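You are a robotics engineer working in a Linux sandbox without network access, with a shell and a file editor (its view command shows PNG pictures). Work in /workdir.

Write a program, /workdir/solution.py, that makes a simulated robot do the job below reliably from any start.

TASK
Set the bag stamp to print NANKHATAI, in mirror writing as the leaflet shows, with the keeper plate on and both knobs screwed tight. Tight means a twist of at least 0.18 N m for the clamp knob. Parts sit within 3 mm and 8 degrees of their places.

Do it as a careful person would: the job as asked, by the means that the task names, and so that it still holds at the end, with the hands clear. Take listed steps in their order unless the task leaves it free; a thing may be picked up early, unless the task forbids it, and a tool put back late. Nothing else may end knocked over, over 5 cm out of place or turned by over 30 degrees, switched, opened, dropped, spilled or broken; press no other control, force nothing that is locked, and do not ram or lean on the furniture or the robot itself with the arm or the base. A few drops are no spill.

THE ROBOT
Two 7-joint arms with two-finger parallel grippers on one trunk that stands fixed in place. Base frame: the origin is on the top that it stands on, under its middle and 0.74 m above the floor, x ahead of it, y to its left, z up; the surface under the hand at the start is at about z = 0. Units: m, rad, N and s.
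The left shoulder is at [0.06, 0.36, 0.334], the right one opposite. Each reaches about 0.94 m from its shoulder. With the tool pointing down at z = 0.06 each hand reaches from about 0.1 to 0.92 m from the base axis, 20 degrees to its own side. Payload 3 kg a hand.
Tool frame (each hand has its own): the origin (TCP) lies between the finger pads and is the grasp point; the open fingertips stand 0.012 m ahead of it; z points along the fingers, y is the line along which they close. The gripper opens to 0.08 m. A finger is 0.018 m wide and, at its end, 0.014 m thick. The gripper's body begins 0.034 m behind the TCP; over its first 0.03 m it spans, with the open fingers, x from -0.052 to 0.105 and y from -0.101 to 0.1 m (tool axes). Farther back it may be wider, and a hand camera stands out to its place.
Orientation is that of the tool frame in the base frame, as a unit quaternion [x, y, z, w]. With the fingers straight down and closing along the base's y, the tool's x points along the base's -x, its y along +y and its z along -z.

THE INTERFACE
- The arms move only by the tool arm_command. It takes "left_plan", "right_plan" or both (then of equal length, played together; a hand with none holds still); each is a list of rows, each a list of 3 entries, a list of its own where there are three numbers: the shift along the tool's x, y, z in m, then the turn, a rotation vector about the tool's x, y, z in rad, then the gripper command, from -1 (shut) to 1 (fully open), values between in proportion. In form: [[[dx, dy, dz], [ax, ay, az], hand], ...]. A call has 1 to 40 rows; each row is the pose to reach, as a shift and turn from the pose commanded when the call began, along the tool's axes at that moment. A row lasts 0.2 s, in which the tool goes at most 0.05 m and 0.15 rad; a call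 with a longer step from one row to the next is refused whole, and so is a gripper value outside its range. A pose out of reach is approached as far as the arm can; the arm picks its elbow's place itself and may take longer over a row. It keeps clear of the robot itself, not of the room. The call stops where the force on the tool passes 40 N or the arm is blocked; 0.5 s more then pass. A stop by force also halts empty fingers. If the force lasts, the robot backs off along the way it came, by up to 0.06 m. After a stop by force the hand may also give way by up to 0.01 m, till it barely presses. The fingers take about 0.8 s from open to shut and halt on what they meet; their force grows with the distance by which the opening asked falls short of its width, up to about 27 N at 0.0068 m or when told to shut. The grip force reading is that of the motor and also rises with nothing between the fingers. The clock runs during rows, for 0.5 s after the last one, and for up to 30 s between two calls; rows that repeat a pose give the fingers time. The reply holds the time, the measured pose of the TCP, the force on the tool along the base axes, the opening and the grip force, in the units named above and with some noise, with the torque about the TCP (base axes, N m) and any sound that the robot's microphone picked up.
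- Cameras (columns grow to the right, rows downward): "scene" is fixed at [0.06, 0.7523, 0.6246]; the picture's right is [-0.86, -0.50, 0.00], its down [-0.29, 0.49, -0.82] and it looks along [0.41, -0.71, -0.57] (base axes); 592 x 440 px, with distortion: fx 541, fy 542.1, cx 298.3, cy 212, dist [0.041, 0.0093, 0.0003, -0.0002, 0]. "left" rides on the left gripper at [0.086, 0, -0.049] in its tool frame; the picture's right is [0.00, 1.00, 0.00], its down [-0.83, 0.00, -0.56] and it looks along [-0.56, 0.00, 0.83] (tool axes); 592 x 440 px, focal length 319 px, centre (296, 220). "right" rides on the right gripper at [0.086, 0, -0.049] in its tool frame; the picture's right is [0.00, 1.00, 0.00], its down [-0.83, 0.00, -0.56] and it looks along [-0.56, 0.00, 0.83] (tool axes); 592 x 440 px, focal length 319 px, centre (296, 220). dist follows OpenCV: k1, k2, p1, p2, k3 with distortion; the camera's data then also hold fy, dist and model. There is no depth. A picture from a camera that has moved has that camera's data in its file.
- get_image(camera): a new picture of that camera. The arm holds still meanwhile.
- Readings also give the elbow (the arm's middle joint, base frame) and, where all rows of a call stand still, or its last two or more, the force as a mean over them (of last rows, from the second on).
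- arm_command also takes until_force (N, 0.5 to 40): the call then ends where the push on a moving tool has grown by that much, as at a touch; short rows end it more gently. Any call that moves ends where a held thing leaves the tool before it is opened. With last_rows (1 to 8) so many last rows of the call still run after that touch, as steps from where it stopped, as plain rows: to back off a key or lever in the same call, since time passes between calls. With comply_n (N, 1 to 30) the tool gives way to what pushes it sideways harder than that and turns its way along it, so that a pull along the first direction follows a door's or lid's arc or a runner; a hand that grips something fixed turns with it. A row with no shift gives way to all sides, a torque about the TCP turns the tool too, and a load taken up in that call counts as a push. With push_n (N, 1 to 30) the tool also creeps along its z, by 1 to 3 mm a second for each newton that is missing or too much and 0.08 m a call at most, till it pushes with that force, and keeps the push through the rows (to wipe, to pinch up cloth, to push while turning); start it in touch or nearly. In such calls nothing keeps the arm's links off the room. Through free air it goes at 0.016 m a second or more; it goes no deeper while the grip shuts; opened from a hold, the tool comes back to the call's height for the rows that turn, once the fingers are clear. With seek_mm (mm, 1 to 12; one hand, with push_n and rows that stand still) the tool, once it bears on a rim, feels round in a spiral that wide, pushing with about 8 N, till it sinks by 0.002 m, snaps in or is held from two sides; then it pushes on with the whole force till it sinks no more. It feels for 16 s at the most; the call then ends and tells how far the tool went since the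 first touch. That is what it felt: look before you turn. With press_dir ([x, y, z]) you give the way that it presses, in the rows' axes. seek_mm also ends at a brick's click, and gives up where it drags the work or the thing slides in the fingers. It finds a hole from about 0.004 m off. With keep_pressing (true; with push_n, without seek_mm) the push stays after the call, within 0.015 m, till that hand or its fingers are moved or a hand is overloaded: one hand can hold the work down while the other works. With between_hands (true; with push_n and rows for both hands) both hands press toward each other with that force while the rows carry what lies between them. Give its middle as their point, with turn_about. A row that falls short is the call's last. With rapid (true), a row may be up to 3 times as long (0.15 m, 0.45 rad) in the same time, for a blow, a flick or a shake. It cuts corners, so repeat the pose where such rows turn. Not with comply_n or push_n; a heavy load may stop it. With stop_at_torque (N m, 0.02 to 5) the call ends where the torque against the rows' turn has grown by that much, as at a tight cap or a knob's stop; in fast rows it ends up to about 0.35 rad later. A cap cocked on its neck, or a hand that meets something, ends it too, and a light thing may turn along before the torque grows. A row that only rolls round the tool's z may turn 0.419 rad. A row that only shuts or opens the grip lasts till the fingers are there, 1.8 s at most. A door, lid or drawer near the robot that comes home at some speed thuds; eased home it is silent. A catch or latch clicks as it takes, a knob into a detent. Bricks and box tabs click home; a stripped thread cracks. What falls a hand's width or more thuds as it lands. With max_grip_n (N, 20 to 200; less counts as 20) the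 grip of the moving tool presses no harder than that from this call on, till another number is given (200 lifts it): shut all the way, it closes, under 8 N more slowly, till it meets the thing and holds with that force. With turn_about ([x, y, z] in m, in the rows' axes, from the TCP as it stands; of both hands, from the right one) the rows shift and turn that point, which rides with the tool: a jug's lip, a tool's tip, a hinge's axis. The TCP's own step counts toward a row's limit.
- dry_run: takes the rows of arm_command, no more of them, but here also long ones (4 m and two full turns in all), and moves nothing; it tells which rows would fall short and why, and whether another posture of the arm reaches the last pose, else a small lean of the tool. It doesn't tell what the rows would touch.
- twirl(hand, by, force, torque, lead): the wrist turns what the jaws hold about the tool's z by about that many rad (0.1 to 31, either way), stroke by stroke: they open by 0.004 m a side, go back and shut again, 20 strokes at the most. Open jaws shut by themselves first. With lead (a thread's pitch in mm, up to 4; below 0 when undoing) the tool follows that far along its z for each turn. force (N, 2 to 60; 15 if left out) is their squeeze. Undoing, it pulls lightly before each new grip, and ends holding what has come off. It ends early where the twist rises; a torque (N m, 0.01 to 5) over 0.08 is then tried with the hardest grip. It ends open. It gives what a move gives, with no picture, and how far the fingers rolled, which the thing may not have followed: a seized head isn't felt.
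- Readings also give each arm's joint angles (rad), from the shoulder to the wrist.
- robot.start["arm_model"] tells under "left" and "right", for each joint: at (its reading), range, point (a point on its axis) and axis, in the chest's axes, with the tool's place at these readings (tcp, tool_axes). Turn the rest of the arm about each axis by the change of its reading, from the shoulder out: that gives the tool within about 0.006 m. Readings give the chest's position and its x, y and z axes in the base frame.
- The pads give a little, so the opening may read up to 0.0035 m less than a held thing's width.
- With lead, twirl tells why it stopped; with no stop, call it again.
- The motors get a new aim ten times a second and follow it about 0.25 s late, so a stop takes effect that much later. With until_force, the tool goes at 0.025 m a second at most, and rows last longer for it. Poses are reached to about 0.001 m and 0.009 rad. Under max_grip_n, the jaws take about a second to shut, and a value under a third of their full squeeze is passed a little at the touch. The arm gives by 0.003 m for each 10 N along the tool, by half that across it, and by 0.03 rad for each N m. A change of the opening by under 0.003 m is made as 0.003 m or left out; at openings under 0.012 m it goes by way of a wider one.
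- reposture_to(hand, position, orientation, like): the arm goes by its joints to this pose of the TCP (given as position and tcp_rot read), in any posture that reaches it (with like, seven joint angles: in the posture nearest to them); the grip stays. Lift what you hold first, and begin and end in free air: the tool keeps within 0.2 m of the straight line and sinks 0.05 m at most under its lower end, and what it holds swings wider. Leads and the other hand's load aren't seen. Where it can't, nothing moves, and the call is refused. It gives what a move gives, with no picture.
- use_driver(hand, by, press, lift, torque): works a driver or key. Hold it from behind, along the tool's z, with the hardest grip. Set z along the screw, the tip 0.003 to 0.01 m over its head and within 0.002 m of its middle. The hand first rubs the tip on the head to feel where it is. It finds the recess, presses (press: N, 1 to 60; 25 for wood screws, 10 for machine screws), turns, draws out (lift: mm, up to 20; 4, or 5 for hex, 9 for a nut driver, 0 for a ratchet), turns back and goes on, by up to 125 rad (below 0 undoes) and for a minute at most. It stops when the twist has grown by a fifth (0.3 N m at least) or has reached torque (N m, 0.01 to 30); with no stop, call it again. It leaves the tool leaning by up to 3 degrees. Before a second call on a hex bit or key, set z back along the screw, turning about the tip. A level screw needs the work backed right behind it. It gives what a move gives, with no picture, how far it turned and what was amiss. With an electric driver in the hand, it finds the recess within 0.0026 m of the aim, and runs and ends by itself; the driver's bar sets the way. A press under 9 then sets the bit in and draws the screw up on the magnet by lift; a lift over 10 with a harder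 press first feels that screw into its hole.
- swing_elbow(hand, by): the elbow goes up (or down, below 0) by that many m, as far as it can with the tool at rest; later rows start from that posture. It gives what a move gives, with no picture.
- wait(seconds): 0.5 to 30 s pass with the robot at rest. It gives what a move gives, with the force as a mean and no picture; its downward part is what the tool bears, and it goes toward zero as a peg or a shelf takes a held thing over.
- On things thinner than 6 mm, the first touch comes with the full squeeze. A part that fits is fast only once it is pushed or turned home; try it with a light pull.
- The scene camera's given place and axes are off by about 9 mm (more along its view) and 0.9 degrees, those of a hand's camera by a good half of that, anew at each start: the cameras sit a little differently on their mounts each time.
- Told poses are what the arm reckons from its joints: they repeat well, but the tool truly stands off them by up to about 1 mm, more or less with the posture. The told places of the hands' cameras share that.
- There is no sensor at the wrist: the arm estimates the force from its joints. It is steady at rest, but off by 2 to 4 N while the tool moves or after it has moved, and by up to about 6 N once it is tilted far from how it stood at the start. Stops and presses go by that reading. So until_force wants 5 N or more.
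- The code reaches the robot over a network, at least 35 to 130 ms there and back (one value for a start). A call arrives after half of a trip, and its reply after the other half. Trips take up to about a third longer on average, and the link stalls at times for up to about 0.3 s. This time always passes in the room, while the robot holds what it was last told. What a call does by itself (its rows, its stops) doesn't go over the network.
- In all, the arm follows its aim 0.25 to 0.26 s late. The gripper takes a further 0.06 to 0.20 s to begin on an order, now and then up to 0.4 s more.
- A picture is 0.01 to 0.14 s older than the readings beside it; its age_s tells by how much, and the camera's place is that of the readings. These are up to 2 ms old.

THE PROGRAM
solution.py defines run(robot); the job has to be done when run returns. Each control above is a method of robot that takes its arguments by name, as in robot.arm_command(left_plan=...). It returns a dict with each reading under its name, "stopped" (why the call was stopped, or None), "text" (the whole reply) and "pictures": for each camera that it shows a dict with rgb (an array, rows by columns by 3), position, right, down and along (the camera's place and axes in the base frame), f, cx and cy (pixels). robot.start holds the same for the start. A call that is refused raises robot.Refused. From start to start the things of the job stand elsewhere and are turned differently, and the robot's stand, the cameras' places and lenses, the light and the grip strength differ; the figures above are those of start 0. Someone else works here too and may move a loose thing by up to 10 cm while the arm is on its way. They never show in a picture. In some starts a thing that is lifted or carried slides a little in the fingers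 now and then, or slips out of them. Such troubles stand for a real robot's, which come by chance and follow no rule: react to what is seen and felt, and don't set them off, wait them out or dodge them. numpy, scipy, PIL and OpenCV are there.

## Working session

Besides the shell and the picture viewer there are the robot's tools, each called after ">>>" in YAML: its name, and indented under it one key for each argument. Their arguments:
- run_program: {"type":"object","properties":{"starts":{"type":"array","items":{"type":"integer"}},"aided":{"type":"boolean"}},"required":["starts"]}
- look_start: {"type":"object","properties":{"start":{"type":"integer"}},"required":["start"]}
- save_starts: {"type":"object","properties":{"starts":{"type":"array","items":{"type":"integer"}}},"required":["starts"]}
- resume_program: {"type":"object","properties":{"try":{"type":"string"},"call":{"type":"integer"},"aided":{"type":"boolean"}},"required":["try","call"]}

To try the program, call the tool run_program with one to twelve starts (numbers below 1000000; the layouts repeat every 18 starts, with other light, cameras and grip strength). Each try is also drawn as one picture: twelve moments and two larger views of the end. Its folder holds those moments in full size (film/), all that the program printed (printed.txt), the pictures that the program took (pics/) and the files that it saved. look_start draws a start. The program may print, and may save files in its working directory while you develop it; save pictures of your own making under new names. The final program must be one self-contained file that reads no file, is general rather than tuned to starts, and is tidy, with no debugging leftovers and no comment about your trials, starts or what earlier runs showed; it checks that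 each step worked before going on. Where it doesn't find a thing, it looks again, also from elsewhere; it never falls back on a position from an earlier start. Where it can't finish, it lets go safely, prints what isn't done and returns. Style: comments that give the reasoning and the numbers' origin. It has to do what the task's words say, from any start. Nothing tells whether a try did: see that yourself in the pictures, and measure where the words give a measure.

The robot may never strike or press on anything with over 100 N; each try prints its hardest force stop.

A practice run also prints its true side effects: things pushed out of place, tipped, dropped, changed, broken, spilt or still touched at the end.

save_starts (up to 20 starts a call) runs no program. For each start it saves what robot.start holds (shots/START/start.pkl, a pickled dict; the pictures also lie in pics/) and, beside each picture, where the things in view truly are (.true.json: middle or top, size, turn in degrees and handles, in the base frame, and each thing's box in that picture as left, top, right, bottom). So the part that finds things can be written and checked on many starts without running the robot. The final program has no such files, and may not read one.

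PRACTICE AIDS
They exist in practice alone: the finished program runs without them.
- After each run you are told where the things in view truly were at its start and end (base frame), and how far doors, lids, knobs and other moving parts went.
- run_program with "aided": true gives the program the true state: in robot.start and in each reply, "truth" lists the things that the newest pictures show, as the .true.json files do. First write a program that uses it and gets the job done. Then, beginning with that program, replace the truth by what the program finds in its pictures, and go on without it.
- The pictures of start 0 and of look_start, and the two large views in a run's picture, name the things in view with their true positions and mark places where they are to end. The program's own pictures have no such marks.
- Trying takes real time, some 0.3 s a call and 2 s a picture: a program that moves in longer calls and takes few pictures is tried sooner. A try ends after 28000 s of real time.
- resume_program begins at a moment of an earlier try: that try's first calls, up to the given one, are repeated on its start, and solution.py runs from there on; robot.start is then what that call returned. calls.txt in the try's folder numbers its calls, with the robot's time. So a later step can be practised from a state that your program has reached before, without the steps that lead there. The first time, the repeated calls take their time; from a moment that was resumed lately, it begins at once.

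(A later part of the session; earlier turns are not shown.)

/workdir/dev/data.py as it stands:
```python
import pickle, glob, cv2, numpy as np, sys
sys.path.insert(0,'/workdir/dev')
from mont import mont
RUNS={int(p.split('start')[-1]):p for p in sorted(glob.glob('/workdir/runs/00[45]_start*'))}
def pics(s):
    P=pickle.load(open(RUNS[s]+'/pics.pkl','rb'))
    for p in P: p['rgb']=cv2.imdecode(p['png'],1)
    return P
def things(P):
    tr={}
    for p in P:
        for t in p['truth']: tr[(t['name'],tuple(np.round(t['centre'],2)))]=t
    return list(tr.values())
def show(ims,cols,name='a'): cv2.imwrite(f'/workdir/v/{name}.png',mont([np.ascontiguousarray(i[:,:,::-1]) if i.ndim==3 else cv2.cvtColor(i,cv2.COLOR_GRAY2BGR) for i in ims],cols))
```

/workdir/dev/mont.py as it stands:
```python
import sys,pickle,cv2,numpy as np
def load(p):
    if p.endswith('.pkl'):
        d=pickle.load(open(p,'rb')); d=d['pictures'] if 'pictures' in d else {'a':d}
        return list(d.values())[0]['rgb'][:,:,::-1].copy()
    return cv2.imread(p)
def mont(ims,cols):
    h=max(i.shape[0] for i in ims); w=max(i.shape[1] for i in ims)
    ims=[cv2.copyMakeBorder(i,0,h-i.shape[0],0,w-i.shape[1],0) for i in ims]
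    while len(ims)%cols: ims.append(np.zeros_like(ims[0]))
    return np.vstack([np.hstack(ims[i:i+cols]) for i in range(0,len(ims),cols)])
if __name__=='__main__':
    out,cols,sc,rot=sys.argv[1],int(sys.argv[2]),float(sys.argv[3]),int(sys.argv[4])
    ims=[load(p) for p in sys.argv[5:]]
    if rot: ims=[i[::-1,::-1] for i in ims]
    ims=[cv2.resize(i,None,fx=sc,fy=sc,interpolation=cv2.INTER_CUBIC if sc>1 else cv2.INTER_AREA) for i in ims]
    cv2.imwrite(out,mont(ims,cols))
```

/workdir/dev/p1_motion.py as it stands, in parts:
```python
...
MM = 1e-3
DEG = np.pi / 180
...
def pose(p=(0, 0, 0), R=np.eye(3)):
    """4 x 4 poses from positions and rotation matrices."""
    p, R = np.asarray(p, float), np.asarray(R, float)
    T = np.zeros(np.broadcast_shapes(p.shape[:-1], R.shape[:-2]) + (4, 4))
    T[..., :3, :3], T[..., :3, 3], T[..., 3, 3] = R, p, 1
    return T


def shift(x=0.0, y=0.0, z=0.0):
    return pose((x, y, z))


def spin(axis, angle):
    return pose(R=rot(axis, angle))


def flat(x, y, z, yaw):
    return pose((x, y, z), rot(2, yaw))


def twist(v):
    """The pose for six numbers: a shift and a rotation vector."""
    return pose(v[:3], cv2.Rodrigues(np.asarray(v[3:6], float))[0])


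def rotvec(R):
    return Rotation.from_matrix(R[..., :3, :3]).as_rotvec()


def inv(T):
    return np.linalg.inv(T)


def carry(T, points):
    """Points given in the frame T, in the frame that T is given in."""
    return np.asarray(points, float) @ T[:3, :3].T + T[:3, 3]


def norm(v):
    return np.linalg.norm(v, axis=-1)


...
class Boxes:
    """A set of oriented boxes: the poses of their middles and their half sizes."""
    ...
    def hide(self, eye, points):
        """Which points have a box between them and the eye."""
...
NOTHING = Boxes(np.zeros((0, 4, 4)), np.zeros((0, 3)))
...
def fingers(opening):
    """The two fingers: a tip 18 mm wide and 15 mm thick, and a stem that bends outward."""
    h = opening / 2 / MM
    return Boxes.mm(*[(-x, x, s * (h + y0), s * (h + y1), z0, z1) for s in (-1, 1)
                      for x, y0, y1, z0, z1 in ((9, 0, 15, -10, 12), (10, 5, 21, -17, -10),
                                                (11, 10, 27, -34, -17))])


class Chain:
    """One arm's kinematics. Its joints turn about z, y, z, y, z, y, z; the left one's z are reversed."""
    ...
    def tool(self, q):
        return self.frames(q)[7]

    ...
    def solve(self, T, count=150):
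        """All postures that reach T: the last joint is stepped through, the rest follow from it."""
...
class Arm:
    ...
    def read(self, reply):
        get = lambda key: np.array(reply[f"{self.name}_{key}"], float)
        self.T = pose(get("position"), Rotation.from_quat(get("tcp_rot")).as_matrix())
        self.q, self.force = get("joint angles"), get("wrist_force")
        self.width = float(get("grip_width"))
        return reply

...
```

View /workdir/v/a.png

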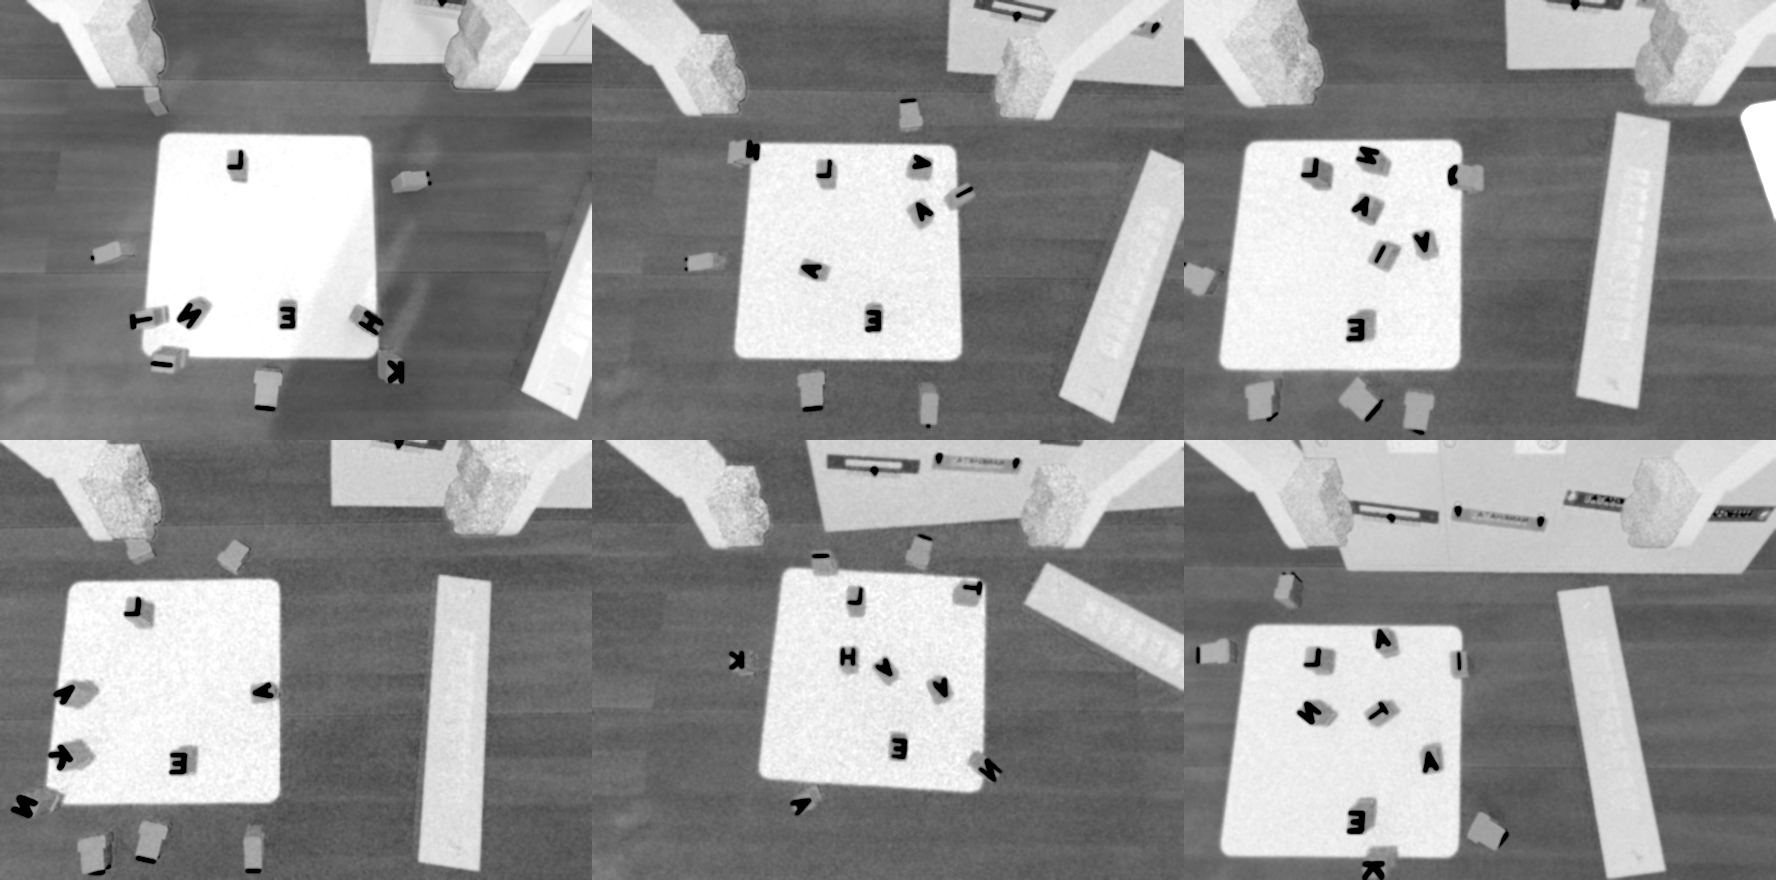

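```bash
cd /workdir
cat > dev/p2a.py <<'EOF'


# ----------------------------------------------------------------------------------------------
# Pictures
# ----------------------------------------------------------------------------------------------

# Where the hand camera is said to sit; its axes are the picture's right, down and along.
MOUNT = shift(0.0862, 0, -0.0488) @ spin(1, -34.19 * DEG) @ spin(2, np.pi / 2)


def ramp(x, zero, one):
    return np.clip((x - zero) / (one - zero), 0, 1).astype(np.float32)


def sample(image, px):
    """The image at these (column, row) places, interpolated."""
    px = np.asarray(px, np.float32)
    grid = px.reshape(len(px), -1, 2)
    out = cv2.remap(image, grid, None, cv2.INTER_LINEAR, borderMode=cv2.BORDER_REPLICATE)
    return out.reshape(px.shape[:-1] + image.shape[2:])


class Camera:
    """What is learnt about one hand camera: where it really sits and how it shows the table's wood."""

    def __init__(self):
        self.mount = MOUNT
        self.wood = None


class View:
    """A picture of a hand camera, with maps of how much each pixel looks like each material.

    The maps come from the ratios green/red and blue/green, counted from those of the wood, since
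    ratios hardly change with shade. In logs, grey things lie at (0.21, 0.33), the green board at
    (0.55, 0.09), brass at (-0.03, -0.75) and the blocks at (0.10, 0.08). Warm light shifts all of
    them along the line from grey to wood, so the blocks are told by their step off that line.
    """

    def __init__(self, picture, camera, opening):
        self.camera, self.f = camera, picture["f"]
        self.centre = np.array([picture["cx"], picture["cy"]]) - 0.5
        axes = np.column_stack([picture[k] for k in ("right", "down", "along")])
        self.tool = pose(picture["position"], Rotation.from_matrix(axes).as_matrix()) @ inv(MOUNT)
        self.fingers = fingers(opening).at(self.tool)
        self.rgb = cv2.GaussianBlur(picture["rgb"].astype(np.float32), (0, 0), 0.6) + 2
        self.size = np.array(self.rgb.shape[1::-1])
        r, g, b = np.log(cv2.GaussianBlur(self.rgb, (0, 0), 0.6)).transpose(2, 0, 1)
        u, v = g - r, b - g
        if camera.wood is None:
            wood = (u < -0.1) & (u > -0.6) & (v < -0.2) & (v > -0.7)
            camera.wood = [np.median(x[wood]) for x in (u, v, g)]
        u, v, light = u - camera.wood[0], v - camera.wood[1], g - camera.wood[2]
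        grey = ramp(v, 0.1, 0.26) * ramp(u, 0.0, 0.1) * ramp(u, 0.48, 0.38)
        self.u, self.v, self.light = u, v, light
        self.maps = {
            "grey": grey,
            "green": ramp(u - 0.62 * v, 0.15, 0.35) * ramp(u, 0.2, 0.4),
            "brass": ramp(v, -0.25, -0.55) * ramp(u, -0.35, -0.2),
            "red": ramp(u, -0.15, -0.6),
        }

    @property
    def T(self):
        return self.tool @ self.camera.mount

    def project(self, points, T=None):
        T = self.T if T is None else T
        p = (points - T[:3, 3]) @ T[:3, :3]
        return p[..., :2] / np.maximum(p[..., 2:], 1e-3) * self.f + self.centre

    def on_plane(self, px, z):
        """Where the rays through these pixels meet the level z."""
        px = np.asarray(px, float)
        rays = np.concatenate([(px - self.centre) / self.f, np.ones_like(px[..., :1])], -1)
        rays = rays @ self.T[:3, :3].T
        return self.T[:3, 3] + rays * (z - self.T[2, 3]) / np.minimum(rays[..., 2:], -1e-3)

    def shows(self, points, margin=3):
        """Which points lie in the picture and not behind the fingers."""
        px = self.project(points)
        inside = ((px > margin) & (px < self.size - 1 - margin)).all(-1)
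        grown = Boxes(self.fingers.T, self.fingers.half + 0.001)
        return inside & ~grown.hide(self.T[:3, 3], points)


# ----------------------------------------------------------------------------------------------
# Fitting a shape's edges to pictures
# ----------------------------------------------------------------------------------------------

@dataclass
class Edges:
    """Points along a shape's edges. Each has the edge's direction, the normal of the face that it
    bounds, and the map that is high on that face and low beside it ("" for any contrast)."""
    points: np.ndarray
    along: np.ndarray
    normal: np.ndarray
    cue: np.ndarray

    @staticmethod
    def of(lines, normal, cue="", spacing=3.0, trim=1.0):
        """From pairs of end points in mm, run counterclockwise round the face."""
        points, along = [], []
        for a, b in np.array(lines, float):
            length = norm(b - a)
            at = np.linspace(trim, length - trim, max(2, int(length / spacing)))
            points.append(a + np.outer(at, b - a) / length)
            along.append(np.tile((b - a) / length, (len(at), 1)))
        points = np.vstack(points) * MM
        return Edges(points, np.vstack(along), np.tile(np.array(normal, float), (len(points), 1)),
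                     np.full(len(points), cue, object))

    def __add__(self, other):
        return Edges(*(np.concatenate(pair) for pair in zip(vars(self).values(), vars(other).values())))


def rectangle(x, y, z, rounded=0.0, middle=0.0):
    """The sides of a level rectangle with these half sizes, counterclockwise, less round corners."""
    a, b = x - rounded, y - rounded
    sides = [((-a, -y), (a, -y)), ((x, -b), (x, b)), ((a, y), (-a, y)), ((-x, b), (-x, -b))]
    return [[(px + middle, py, z) for px, py in side] for side in sides]


UP = (0, 0, 1)


def find_edges(view, edges, T, reach, hidden):
    """Looks up to `reach` pixels to both sides of each visible edge point for the edge.

    Returns the points' indices, the places found, the directions looked in, and how many points
    should have been visible. Far off, the material's map guides; close by, colour steps are sharper.
    """
    points, eye = carry(T, edges.points), view.T[:3, 3]
    sight = (eye - points) / norm(eye - points)[:, None]
    facing = np.sum(sight * (edges.normal @ T[:3, :3].T), 1) > 0.15
    index = np.flatnonzero(facing & view.shows(points) & ~hidden.hide(eye, points + 0.0012 * sight))
    if not len(index):
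        return index, np.zeros((0, 2)), np.zeros((0, 2)), 0
    px = view.project(points[index])
    tangent = view.project(points[index] + 1e-4 * edges.along[index] @ T[:3, :3].T) - px
    tangent /= np.maximum(norm(tangent), 1e-9)[:, None]
    outward = np.c_[-tangent[:, 1], tangent[:, 0]]
    offsets = np.arange(-reach - 1.5, reach + 1.6, 0.5)
    places = (px[:, None, None] + offsets[:, None, None] * outward[:, None, None]
              + np.array([-1.5, 0, 1.5])[:, None] * tangent[:, None, None])
    colour = sample(view.rgb, places).mean(2)
    step = norm(colour[:, 4:] - colour[:, :-4]) / (norm(colour.mean(1))[:, None] + 30)
    for cue in set(edges.cue[index]) - {""}:
        these = edges.cue[index] == cue
        level = sample(view.maps[cue], places[these]).mean(2)
        fall = np.maximum(level[:, :-4] - level[:, 4:], 0)
        step[these] = fall * 0.3 if reach > 3 else step[these] * (0.15 + fall)
    offsets = offsets[2:-2]
    peak = (step[:, 1:-1] >= step[:, :-2]) & (step[:, 1:-1] > step[:, 2:])
    liked = step[:, 1:-1] * peak * np.exp(-0.5 * (offsets[1:-1] / (reach + 0.5)) ** 2)
    k, rows = liked.argmax(1) + 1, np.arange(len(index))
    left, top, right = step[rows, k - 1], step[rows, k], step[rows, k + 1]
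    found = offsets[k] + 0.25 * (right - left) / np.maximum(2 * top - left - right, 1e-9)
    good = liked.max(1) > 0.025
    return index[good], (px + found[:, None] * outward)[good], outward[good], len(index)


def fit_edges(sights, place, spread, reaches):
    """Least squares over a few numbers, all starting at 0, that place shapes and cameras.

    sights: (view, edges, solids, others) each; the solids move with the shape, and they and the
    others hide edges. place(numbers) gives for each sight the shape's pose and the camera's.
    spread: how far off each number is expected to be. Returns the numbers, and for each sight the
    share of its visible edge points that lie on an edge in the picture, and how many those are.
    """
    spread = np.asarray(spread, float)
    x = np.zeros(len(spread))
    for reach in reaches:
        found = []
        for (view, edges, solids, others), (T, camera) in zip(sights, place(x)):
            found.append(find_edges(view, edges, T @ inv(camera @ inv(view.T) if 0 else np.eye(4)), reach, solids.at(T) + others)
                         if np.allclose(camera, view.T) else
                         find_edges(view.moved(camera), edges, T, reach, solids.at(T) + others))
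EOF
python3 - <<'EOF'
import sys; sys.path.insert(0,'/workdir/dev')
from data import *
exec(open('/workdir/dev/p1_motion.py').read())
D=[]
for s in range(18):
    d=pickle.load(open(f'/workdir/shots/{s}/start.pkl','rb'))
    for n in('left','right'):
        p=d['pictures'][n]; c=Chain(d['arm_model'][n],d['chest position'])
        C=pose(p['position'],np.column_stack([p[k] for k in('right','down','along')]))
        T=pose(d[n+'_position'],Rotation.from_quat(d[n+'_tcp_rot']).as_matrix())
        M=inv(T)@C; D.append(np.r_[M[:3,3]*1e3,np.degrees(np.arctan2(-M[0,2],M[2,2]))])
print(np.mean(D,0),np.std(D,0))
for s in RUNS:
    D=[]
    for p in pics(s):
        C=pose(p['position'],np.column_stack([p[k] for k in('right','down','along')]))
        M=inv(p['aim'])@C; D.append(np.r_[M[:3,3]*1e3,np.degrees(np.arctan2(-M[0,2],M[2,2]))])
    print(s,np.mean(D,0).round(2),np.std(D,0).round(2))
EOF
```

```text
[ 8.61029985e+01 -1.64676501e-02 -4.84949908e+01  3.42141889e+01] [0.31173903 0.36010717 0.36001405 0.05122727]
0 [ 8.590e+01  2.000e-02 -4.834e+01  3.422e+01] [0.35 0.46 0.42 0.13]
12 [ 85.84  -0.14 -48.19  34.2 ] [0.59 0.48 0.49 0.12]
15 [ 85.73  -0.09 -48.61  34.14] [0.46 0.62 0.35 0.13]
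2 [ 85.87   0.21 -48.31  34.25] [0.36 0.48 0.53 0.16]
5 [ 85.59   0.17 -48.34  34.27] [0.55 0.53 0.47 0.13]
6 [ 85.87  -0.23 -48.41  34.23] [0.37 0.46 0.47 0.12]
7 [ 85.75  -0.15 -48.43  34.2 ] [0.57 0.55 0.49 0.12]
8 [ 85.71   0.15 -48.57  34.19] [0.45 0.51 0.36 0.12]
9 [ 85.9   -0.15 -48.29  34.19] [0.46 0.49 0.55 0.12]
```

```bash
cd /workdir && python3 - <<'EOF'
s=open('dev/p2a.py').read()
s=s[:s.index("def fit_edges(")]
s=s.replace("shift(0.0862, 0, -0.0488) @ spin(1, -34.19 * DEG)","shift(0.086, 0, -0.0485) @ spin(1, -34.2 * DEG)")
s=s.replace('''    def project(self, points, T=None):
        T = self.T if T is None else T
''','''    def project(self, points):
        T = self.T
''')
s+='''def fit_edges(sights, place, spread, reaches, others=NOTHING):
    """Robust least squares over a few numbers, all starting at 0, that place shapes in pictures.

    sights: pairs of a view and a shape; place(numbers): the shape's pose for each of them;
    spread: how far off each number may be; others: further boxes that hide edges. Returns the
    numbers, the share of the visible edge points that found their edge, and how many did.
    """
    spread = np.asarray(spread, float)
    x = np.zeros(len(spread))
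    for reach in reaches:
        found = [find_edges(view, shape.edges, T, reach, shape.solid.at(T) + others)
                 for (view, shape), T in zip(sights, place(x))]

        def misses(x):
            return np.concatenate([
                np.sum((view.project(carry(T, shape.edges.points[index])) - px) * outward, 1)
                for (view, shape), T, (index, px, outward, _) in zip(sights, place(x), found)])

        miss = misses(x)
        J = np.column_stack([(misses(x + d) - miss) / 1e-3 for d in np.diag(spread * 1e-3)])
        change = np.zeros(len(x))
        for scale in np.maximum(reach * np.array([1, 0.5, 0.3, 0.2, 0.2]), 0.4):
            # Neighbouring points err alike, so each counts as good to 1.5 px against the spread.
            weight = 1 / (1 + ((miss + J @ change) / scale) ** 2) ** 2 / 1.5 ** 2
            change = -np.linalg.solve(J.T * weight @ J + np.eye(len(x)), J.T * weight @ miss + x / spread)
        x = x + change * spread
    hits = int(np.sum(np.abs(misses(x)) < 1.0))
    return x, hits / max(sum(f[3] for f in found), 1), hits


@dataclass
class Shape:
    edges: Edges
    solid: Boxes
'''
open('dev/p2a.py','w').write(s)
EOF
cat > dev/t2.py <<'EOF'
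import sys; sys.path.insert(0,'/workdir/dev')
from data import *
exec(open('/workdir/dev/p1_motion.py').read()); exec(open('/workdir/dev/p2a.py').read())
H=Shape(Edges.of(rectangle(133,26,0),UP,'grey'),NOTHING)
out={}
for s in RUNS:
    P=pics(s); h=[t for t in things(P) if 'holder' in t['name']][0]
    for arm in('left','right'):
        cam=Camera(); V=[View(p,cam,p['width']) for p in P if p['arm']==arm and p['label']=='survey']
        V=[View(p,cam,p['width']) for p in P if p['arm']==arm and p['label']=='calib']
        T=flat(*h['centre'][:2],0.018,h['yaw']*DEG)
        for reach in (20,14,8,5,3,2,2):
            def place(x):
                M=cam.mount@twist(x[:6]); Tx=T@flat(*x[6:10])
                return [v.T@inv(v.tool@M)@Tx for v in V]
            x,sh,n=fit_edges([(v,H) for v in V],place,[.008]*3+[.015]*3+[.005,.005,.003,.03],[reach])
            cam.mount=cam.mount@twist(x[:6]); T=T@flat(*x[6:10])
        D=inv(MOUNT)@cam.mount
        res=[]
        for v in V:
            x,sh1,n1=fit_edges([(v,H)],lambda x:[T@flat(*x)],[.003,.003,.003,.02],[2,2]); res.append(x*[1e3,1e3,1e3,57.3])
        print(s,arm[0],(D[:3,3]*1e3).round(1),(rotvec(D)/DEG).round(2),'hold',((T[:3,3]-h['centre'])*1e3+[0,0,17]).round(1),'sh %.2f'%sh,'per-view sd',np.std(res,0).round(2))
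        out[s,arm]=(cam.mount,T)
pickle.dump(out,open('/workdir/dev/cal0.pkl','wb'))
EOF
time python3 dev/t2.py
```

```text
0 l [ 4.9 -2.4  9.5] [ 0.28 -1.04  0.42] hold [-0.3 -0.1 17.1] sh 1.00 per-view sd [0.3  0.08 0.33 0.05]
0 r [ 3.3  4.1 -5.9] [ 0.39  0.53 -0.15] hold [-0.3 -0.3 17.4] sh 0.98 per-view sd [0.87 0.22 0.55 0.03]
12 l [-5.1  0.7 -2.4] [-0.19 -0.36 -0.18] hold [-0.9  0.4 16.9] sh 1.00 per-view sd [0.12 0.1  0.33 0.03]
12 r [-1.1  5.4  0.9] [ 0.1  -0.81  0.81] hold [-0.8  0.6 18.3] sh 1.00 per-view sd [0.49 0.14 0.27 0.02]
15 l [-1.3  5.4 18.9] [ 0.36  0.65 -0.01] hold [ 0.2  0.3 16.9] sh 0.98 per-view sd [0.61 0.17 0.54 0.03]
15 r [-3.8 -1.8 -0. ] [0.07 0.03 0.01] hold [ 0.1  0.2 17.7] sh 0.98 per-view sd [0.7  0.25 0.6  0.05]
2 l [ 0.  -1.4 -7.6] [ 0.18 -0.11  0.14] hold [-0.6  0.2 17.1] sh 1.00 per-view sd [0.46 0.11 0.52 0.03]
2 r [ 2.2  0.  20.6] [-0.13  0.29  0.5 ] hold [-0.6  0.3 17.5] sh 0.98 per-view sd [0.28 0.12 0.38 0.03]
5 l [-0.6  6.5  0.3] [ 0.25 -0.78  1.51] hold [ 0.5  1.  15.8] sh 0.93 per-view sd [1.19 0.26 0.91 0.07]
5 r [ 3.3  0.  -0.4] [-0.3  -0.01 -0.49] hold [ 1.7  0.9 18.1] sh 0.96 per-view sd [1.22 0.21 0.84 0.07]
6 l [ 2.3  0.3 10.1] [0.17 0.18 0.75] hold [-0.3  0.  17. ] sh 1.00 per-view sd [0.06 0.16 0.24 0.02]
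6 r [-6.1 -0.4  4.1] [0.19 0.32 0.14] hold [-0.   0.2 19.6] sh 0.98 per-view sd [0.34 0.12 0.48 0.04]
7 l [ 1.7 -0.3 -2.2] [ 0.84  0.31 -0.23] hold [-0.2 -0.3 17.2] sh 1.00 per-view sd [0.54 0.13 0.41 0.02]
7 r [2.7 1.9 4.3] [-0.29 -0.07  0.44] hold [-0.3 -0.4 16.8] sh 1.00 per-view sd [0.61 0.05 0.4  0.02]
8 l [-3.4 -1.  -6.2] [ 0.11 -0.13  0.2 ] hold [-0.4 -0.1 16.6] sh 1.00 per-view sd [0.65 0.32 0.61 0.01]
8 r [3.6 4.9 1.9] [0.69 0.05 0.45] hold [ 0.  -0.1 18.9] sh 0.96 per-view sd [0.76 0.44 0.75 0.02]
9 l [2.6 0.4 6.2] [ 0.16 -0.08  0.05] hold [-1.6 -1.6 16.2] sh 0.96 per-view sd [0.6  0.09 0.39 0.05]
9 r [-6.6  2.1 -3.7] [ 0.19 -0.16 -0.57] hold [-0.5 -0.1 18.6] sh 1.00 per-view sd [0.14 0.04 0.23 0.02]
real	0m5.772s
user	0m5.468s
sys	0m0.297s
```

```bash
cd /workdir && cat > dev/meas.py <<'EOF'
import sys; sys.path.insert(0,'/workdir/dev')
from data import *
exec(open('/workdir/dev/p1_motion.py').read()); exec(open('/workdir/dev/p2a.py').read())
CAL=pickle.load(open('/workdir/dev/cal0.pkl','rb'))
def views(s,arm,label):
    P=pics(s); cam=Camera(); cam.mount=CAL[s,arm][0]
    View([p for p in P if p['arm']==arm][0],cam,0.08)
    out=[]
    for p in P:
        if p['arm']==arm and p['label']==label: v=View(p,cam,p['width']); v.p=p; out.append(v)
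    return out
def ortho(v,T,x0,x1,y0,y1,ppm,tick=5,gain=1.0,raw=True):
    xs=np.arange(x0,x1,1/ppm); ys=np.arange(y1,y0,-1/ppm)
    X,Y=np.meshgrid(xs,ys); px=v.project(carry(T,np.stack([X,Y,0*X],-1)*MM)).astype(np.float32)
    im=cv2.remap(v.p['rgb'],px,None,cv2.INTER_CUBIC); im=np.clip(im*gain,0,255).astype(np.uint8)
    for x in range(int(np.ceil(x0)),int(x1)):
        c=int(round((x-x0)*ppm)); L=12 if x%tick==0 else 5
        im[:L,c]=(0,255,255)
        if x%(tick*2)==0: cv2.putText(im,str(x),(c-8,24),0,0.4,(0,255,255),1)
    for y in range(int(np.ceil(y0))+1,int(y1)):
        r=int(round((y1-y)*ppm)); im[r,:12 if y%tick==0 else 5]=(0,255,255)
        if y%(tick*2)==0: cv2.putText(im,str(y),(14,r+4),0,0.4,(0,255,255),1)
    return im
EOF
cat > dev/t3.py <<'EOF'
exec(open('/workdir/dev/meas.py').read())
H=Shape(Edges.of(rectangle(133,26,0),UP,'grey'),NOTHING)
ims=[]
for s,arm,k in((6,'left',3),(0,'left',3)):
    v=views(s,arm,'calib')[k]; T=CAL[s,arm][1]
    x,_,_=fit_edges([(v,H)],lambda x:[T@twist(x)],[.003]*3+[.005,.005,.02],[2,2]); T=T@twist(x)
    print(x.round(4),(inv(T)@v.T)[:3,3].round(4))
    ims.append(ortho(v,T,-138,138,-30,30,6))
PL=Shape(Edges.of(rectangle(133,21,0),UP,'brass'),NOTHING)
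for s in (6,0):
    v=views(s,'right','plate')[0]; t=[t for t in things(pics(s)) if t['name']=='keeper plate'][0]
    T=flat(*t['centre'][:2],0.024,t['yaw']*DEG)
    x,_,_=fit_edges([(v,PL)],lambda x:[T@twist(x)],[.003]*3+[.005,.005,.02],[5,3,2,2]); T=T@twist(x)
    print(x.round(4),(inv(T)@v.T)[:3,3].round(4))
    ims.append(ortho(v,T,-138,138,-34,34,6,gain=1.5))
cv2.imwrite('/workdir/v/a.png',np.vstack(ims)[:,:,::-1])
EOF
python3 dev/t3.py
```

```text
[ 0.     -0.     -0.0001  0.0001  0.0005  0.0002] [0.003  0.0277 0.1559]
[-0.0003 -0.     -0.0001  0.0004 -0.0018 -0.0003] [0.0052 0.03   0.1562]
[ 0.0001 -0.0006  0.0007 -0.0001  0.0002 -0.0094] [ 0.0064 -0.0173  0.1921]
[-0.      0.0001 -0.0012  0.     -0.0005 -0.0004] [-0.004  -0.0135  0.2046]
```

View /workdir/v/a.png

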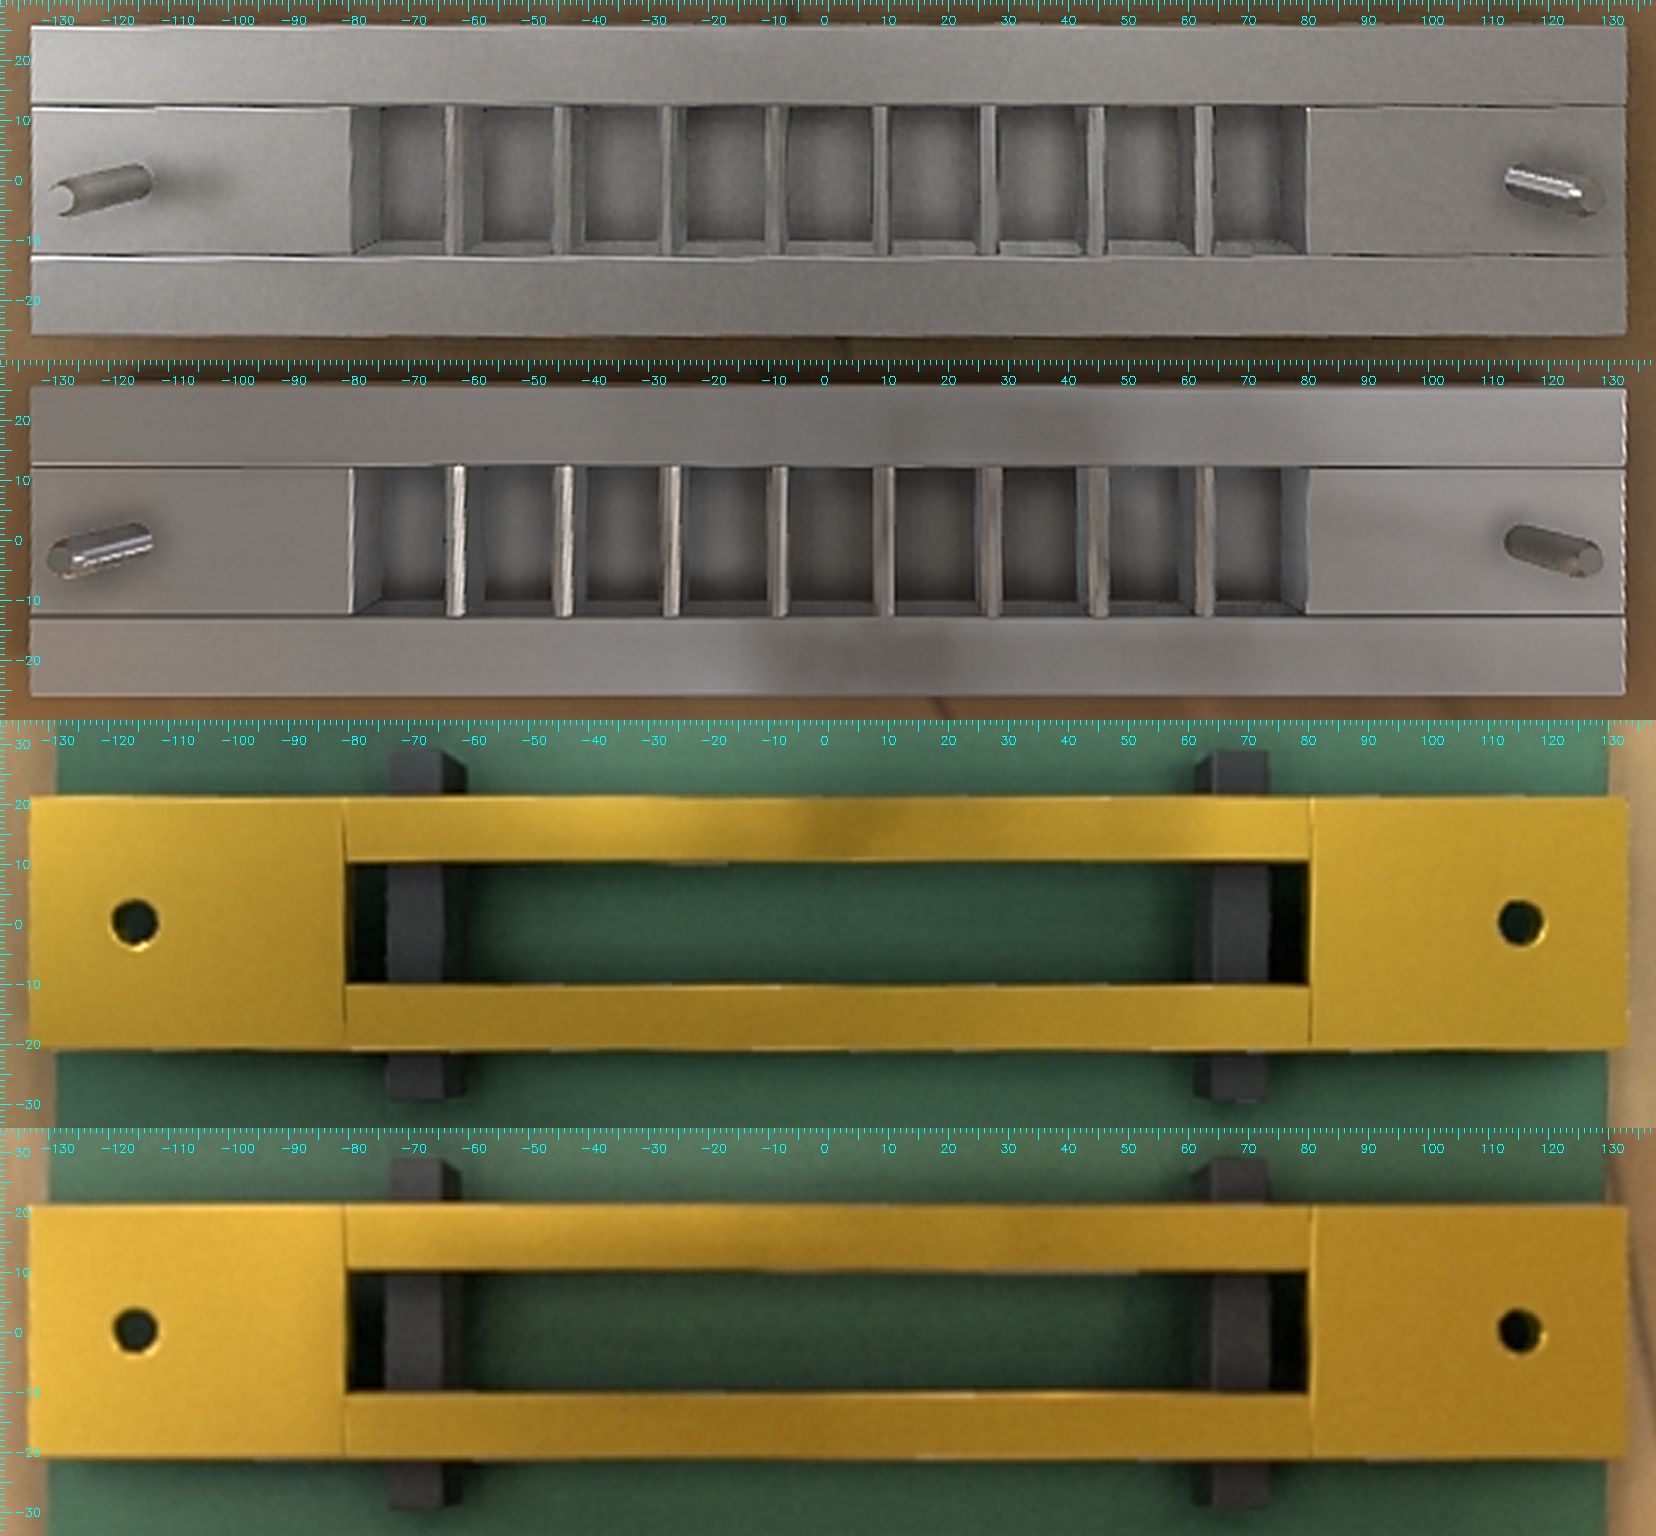

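```bash
cd /workdir
cat > dev/t4.py <<'EOF'
exec(open('/workdir/dev/meas.py').read())
best={}
for s in RUNS:
    for v in views(s,'left','block'):
        c=v.on_plane([296,220],0.02)
        for t in v.p['truth']:
            if 'block' not in t['name']: continue
            if norm(np.array(t['centre'][:2])-c[:2])>0.025: continue
            if t['tilt']==0:
                off=norm(v.T[:2,3]-t['centre'][:2]); sharp=cv2.Laplacian(v.p['rgb'][170:270,240:350,1].astype(np.float32),-1).std()
                best.setdefault(t['name'][7],[]).append((off-0.001*sharp,s,v,t))
ims=[]
for k in 'nakhtile':
    _,s,v,t=sorted(best[k],key=lambda a:a[0])[0]
    T=flat(*t['centre'][:2],t['foot_top_z'][1],t['yaw']*DEG)
    xs=np.arange(-12,12,.1); X,Y=np.meshgrid(xs,xs); Pn=np.stack([X,Y,0*X],-1)*MM
    red=sample(v.maps['red'],v.project(carry(T,Pn)))>0.6
    cx=(X[red].max()+X[red].min())/2; cy=(Y[red].max()+Y[red].min())/2
    T=T@shift(cx*MM,cy*MM)
    print(k,s,round(cx,1),round(cy,1),np.ptp(X[red]).round(1),np.ptp(Y[red]).round(1),((inv(T)@v.T)[:3,3]*1e3).round(0))
    ims.append(ortho(v,T,-10,10,-14,14,20,gain=1.3))
show(ims,4)
EOF
python3 dev/t4.py
```

```text
n 6 -0.2 1.0 12.0 16.0 [ 11.   1. 123.]
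a 6 0.4 0.3 11.9 16.1 [  7. -11. 123.]
k 6 0.6 -0.4 11.9 16.0 [-10.  -7. 124.]
h 0 -0.7 0.4 11.9 16.0 [-10.  11. 124.]
t 5 -0.3 1.2 10.9 15.6 [ -6.  -3. 133.]
i 12 0.4 -0.1 2.1 15.8 [ -7. -10. 136.]
l 12 -0.3 -0.4 11.7 15.7 [-12.  -5. 135.]
e 6 0.5 -0.1 11.9 16.1 [ -8.  -9. 123.]
```

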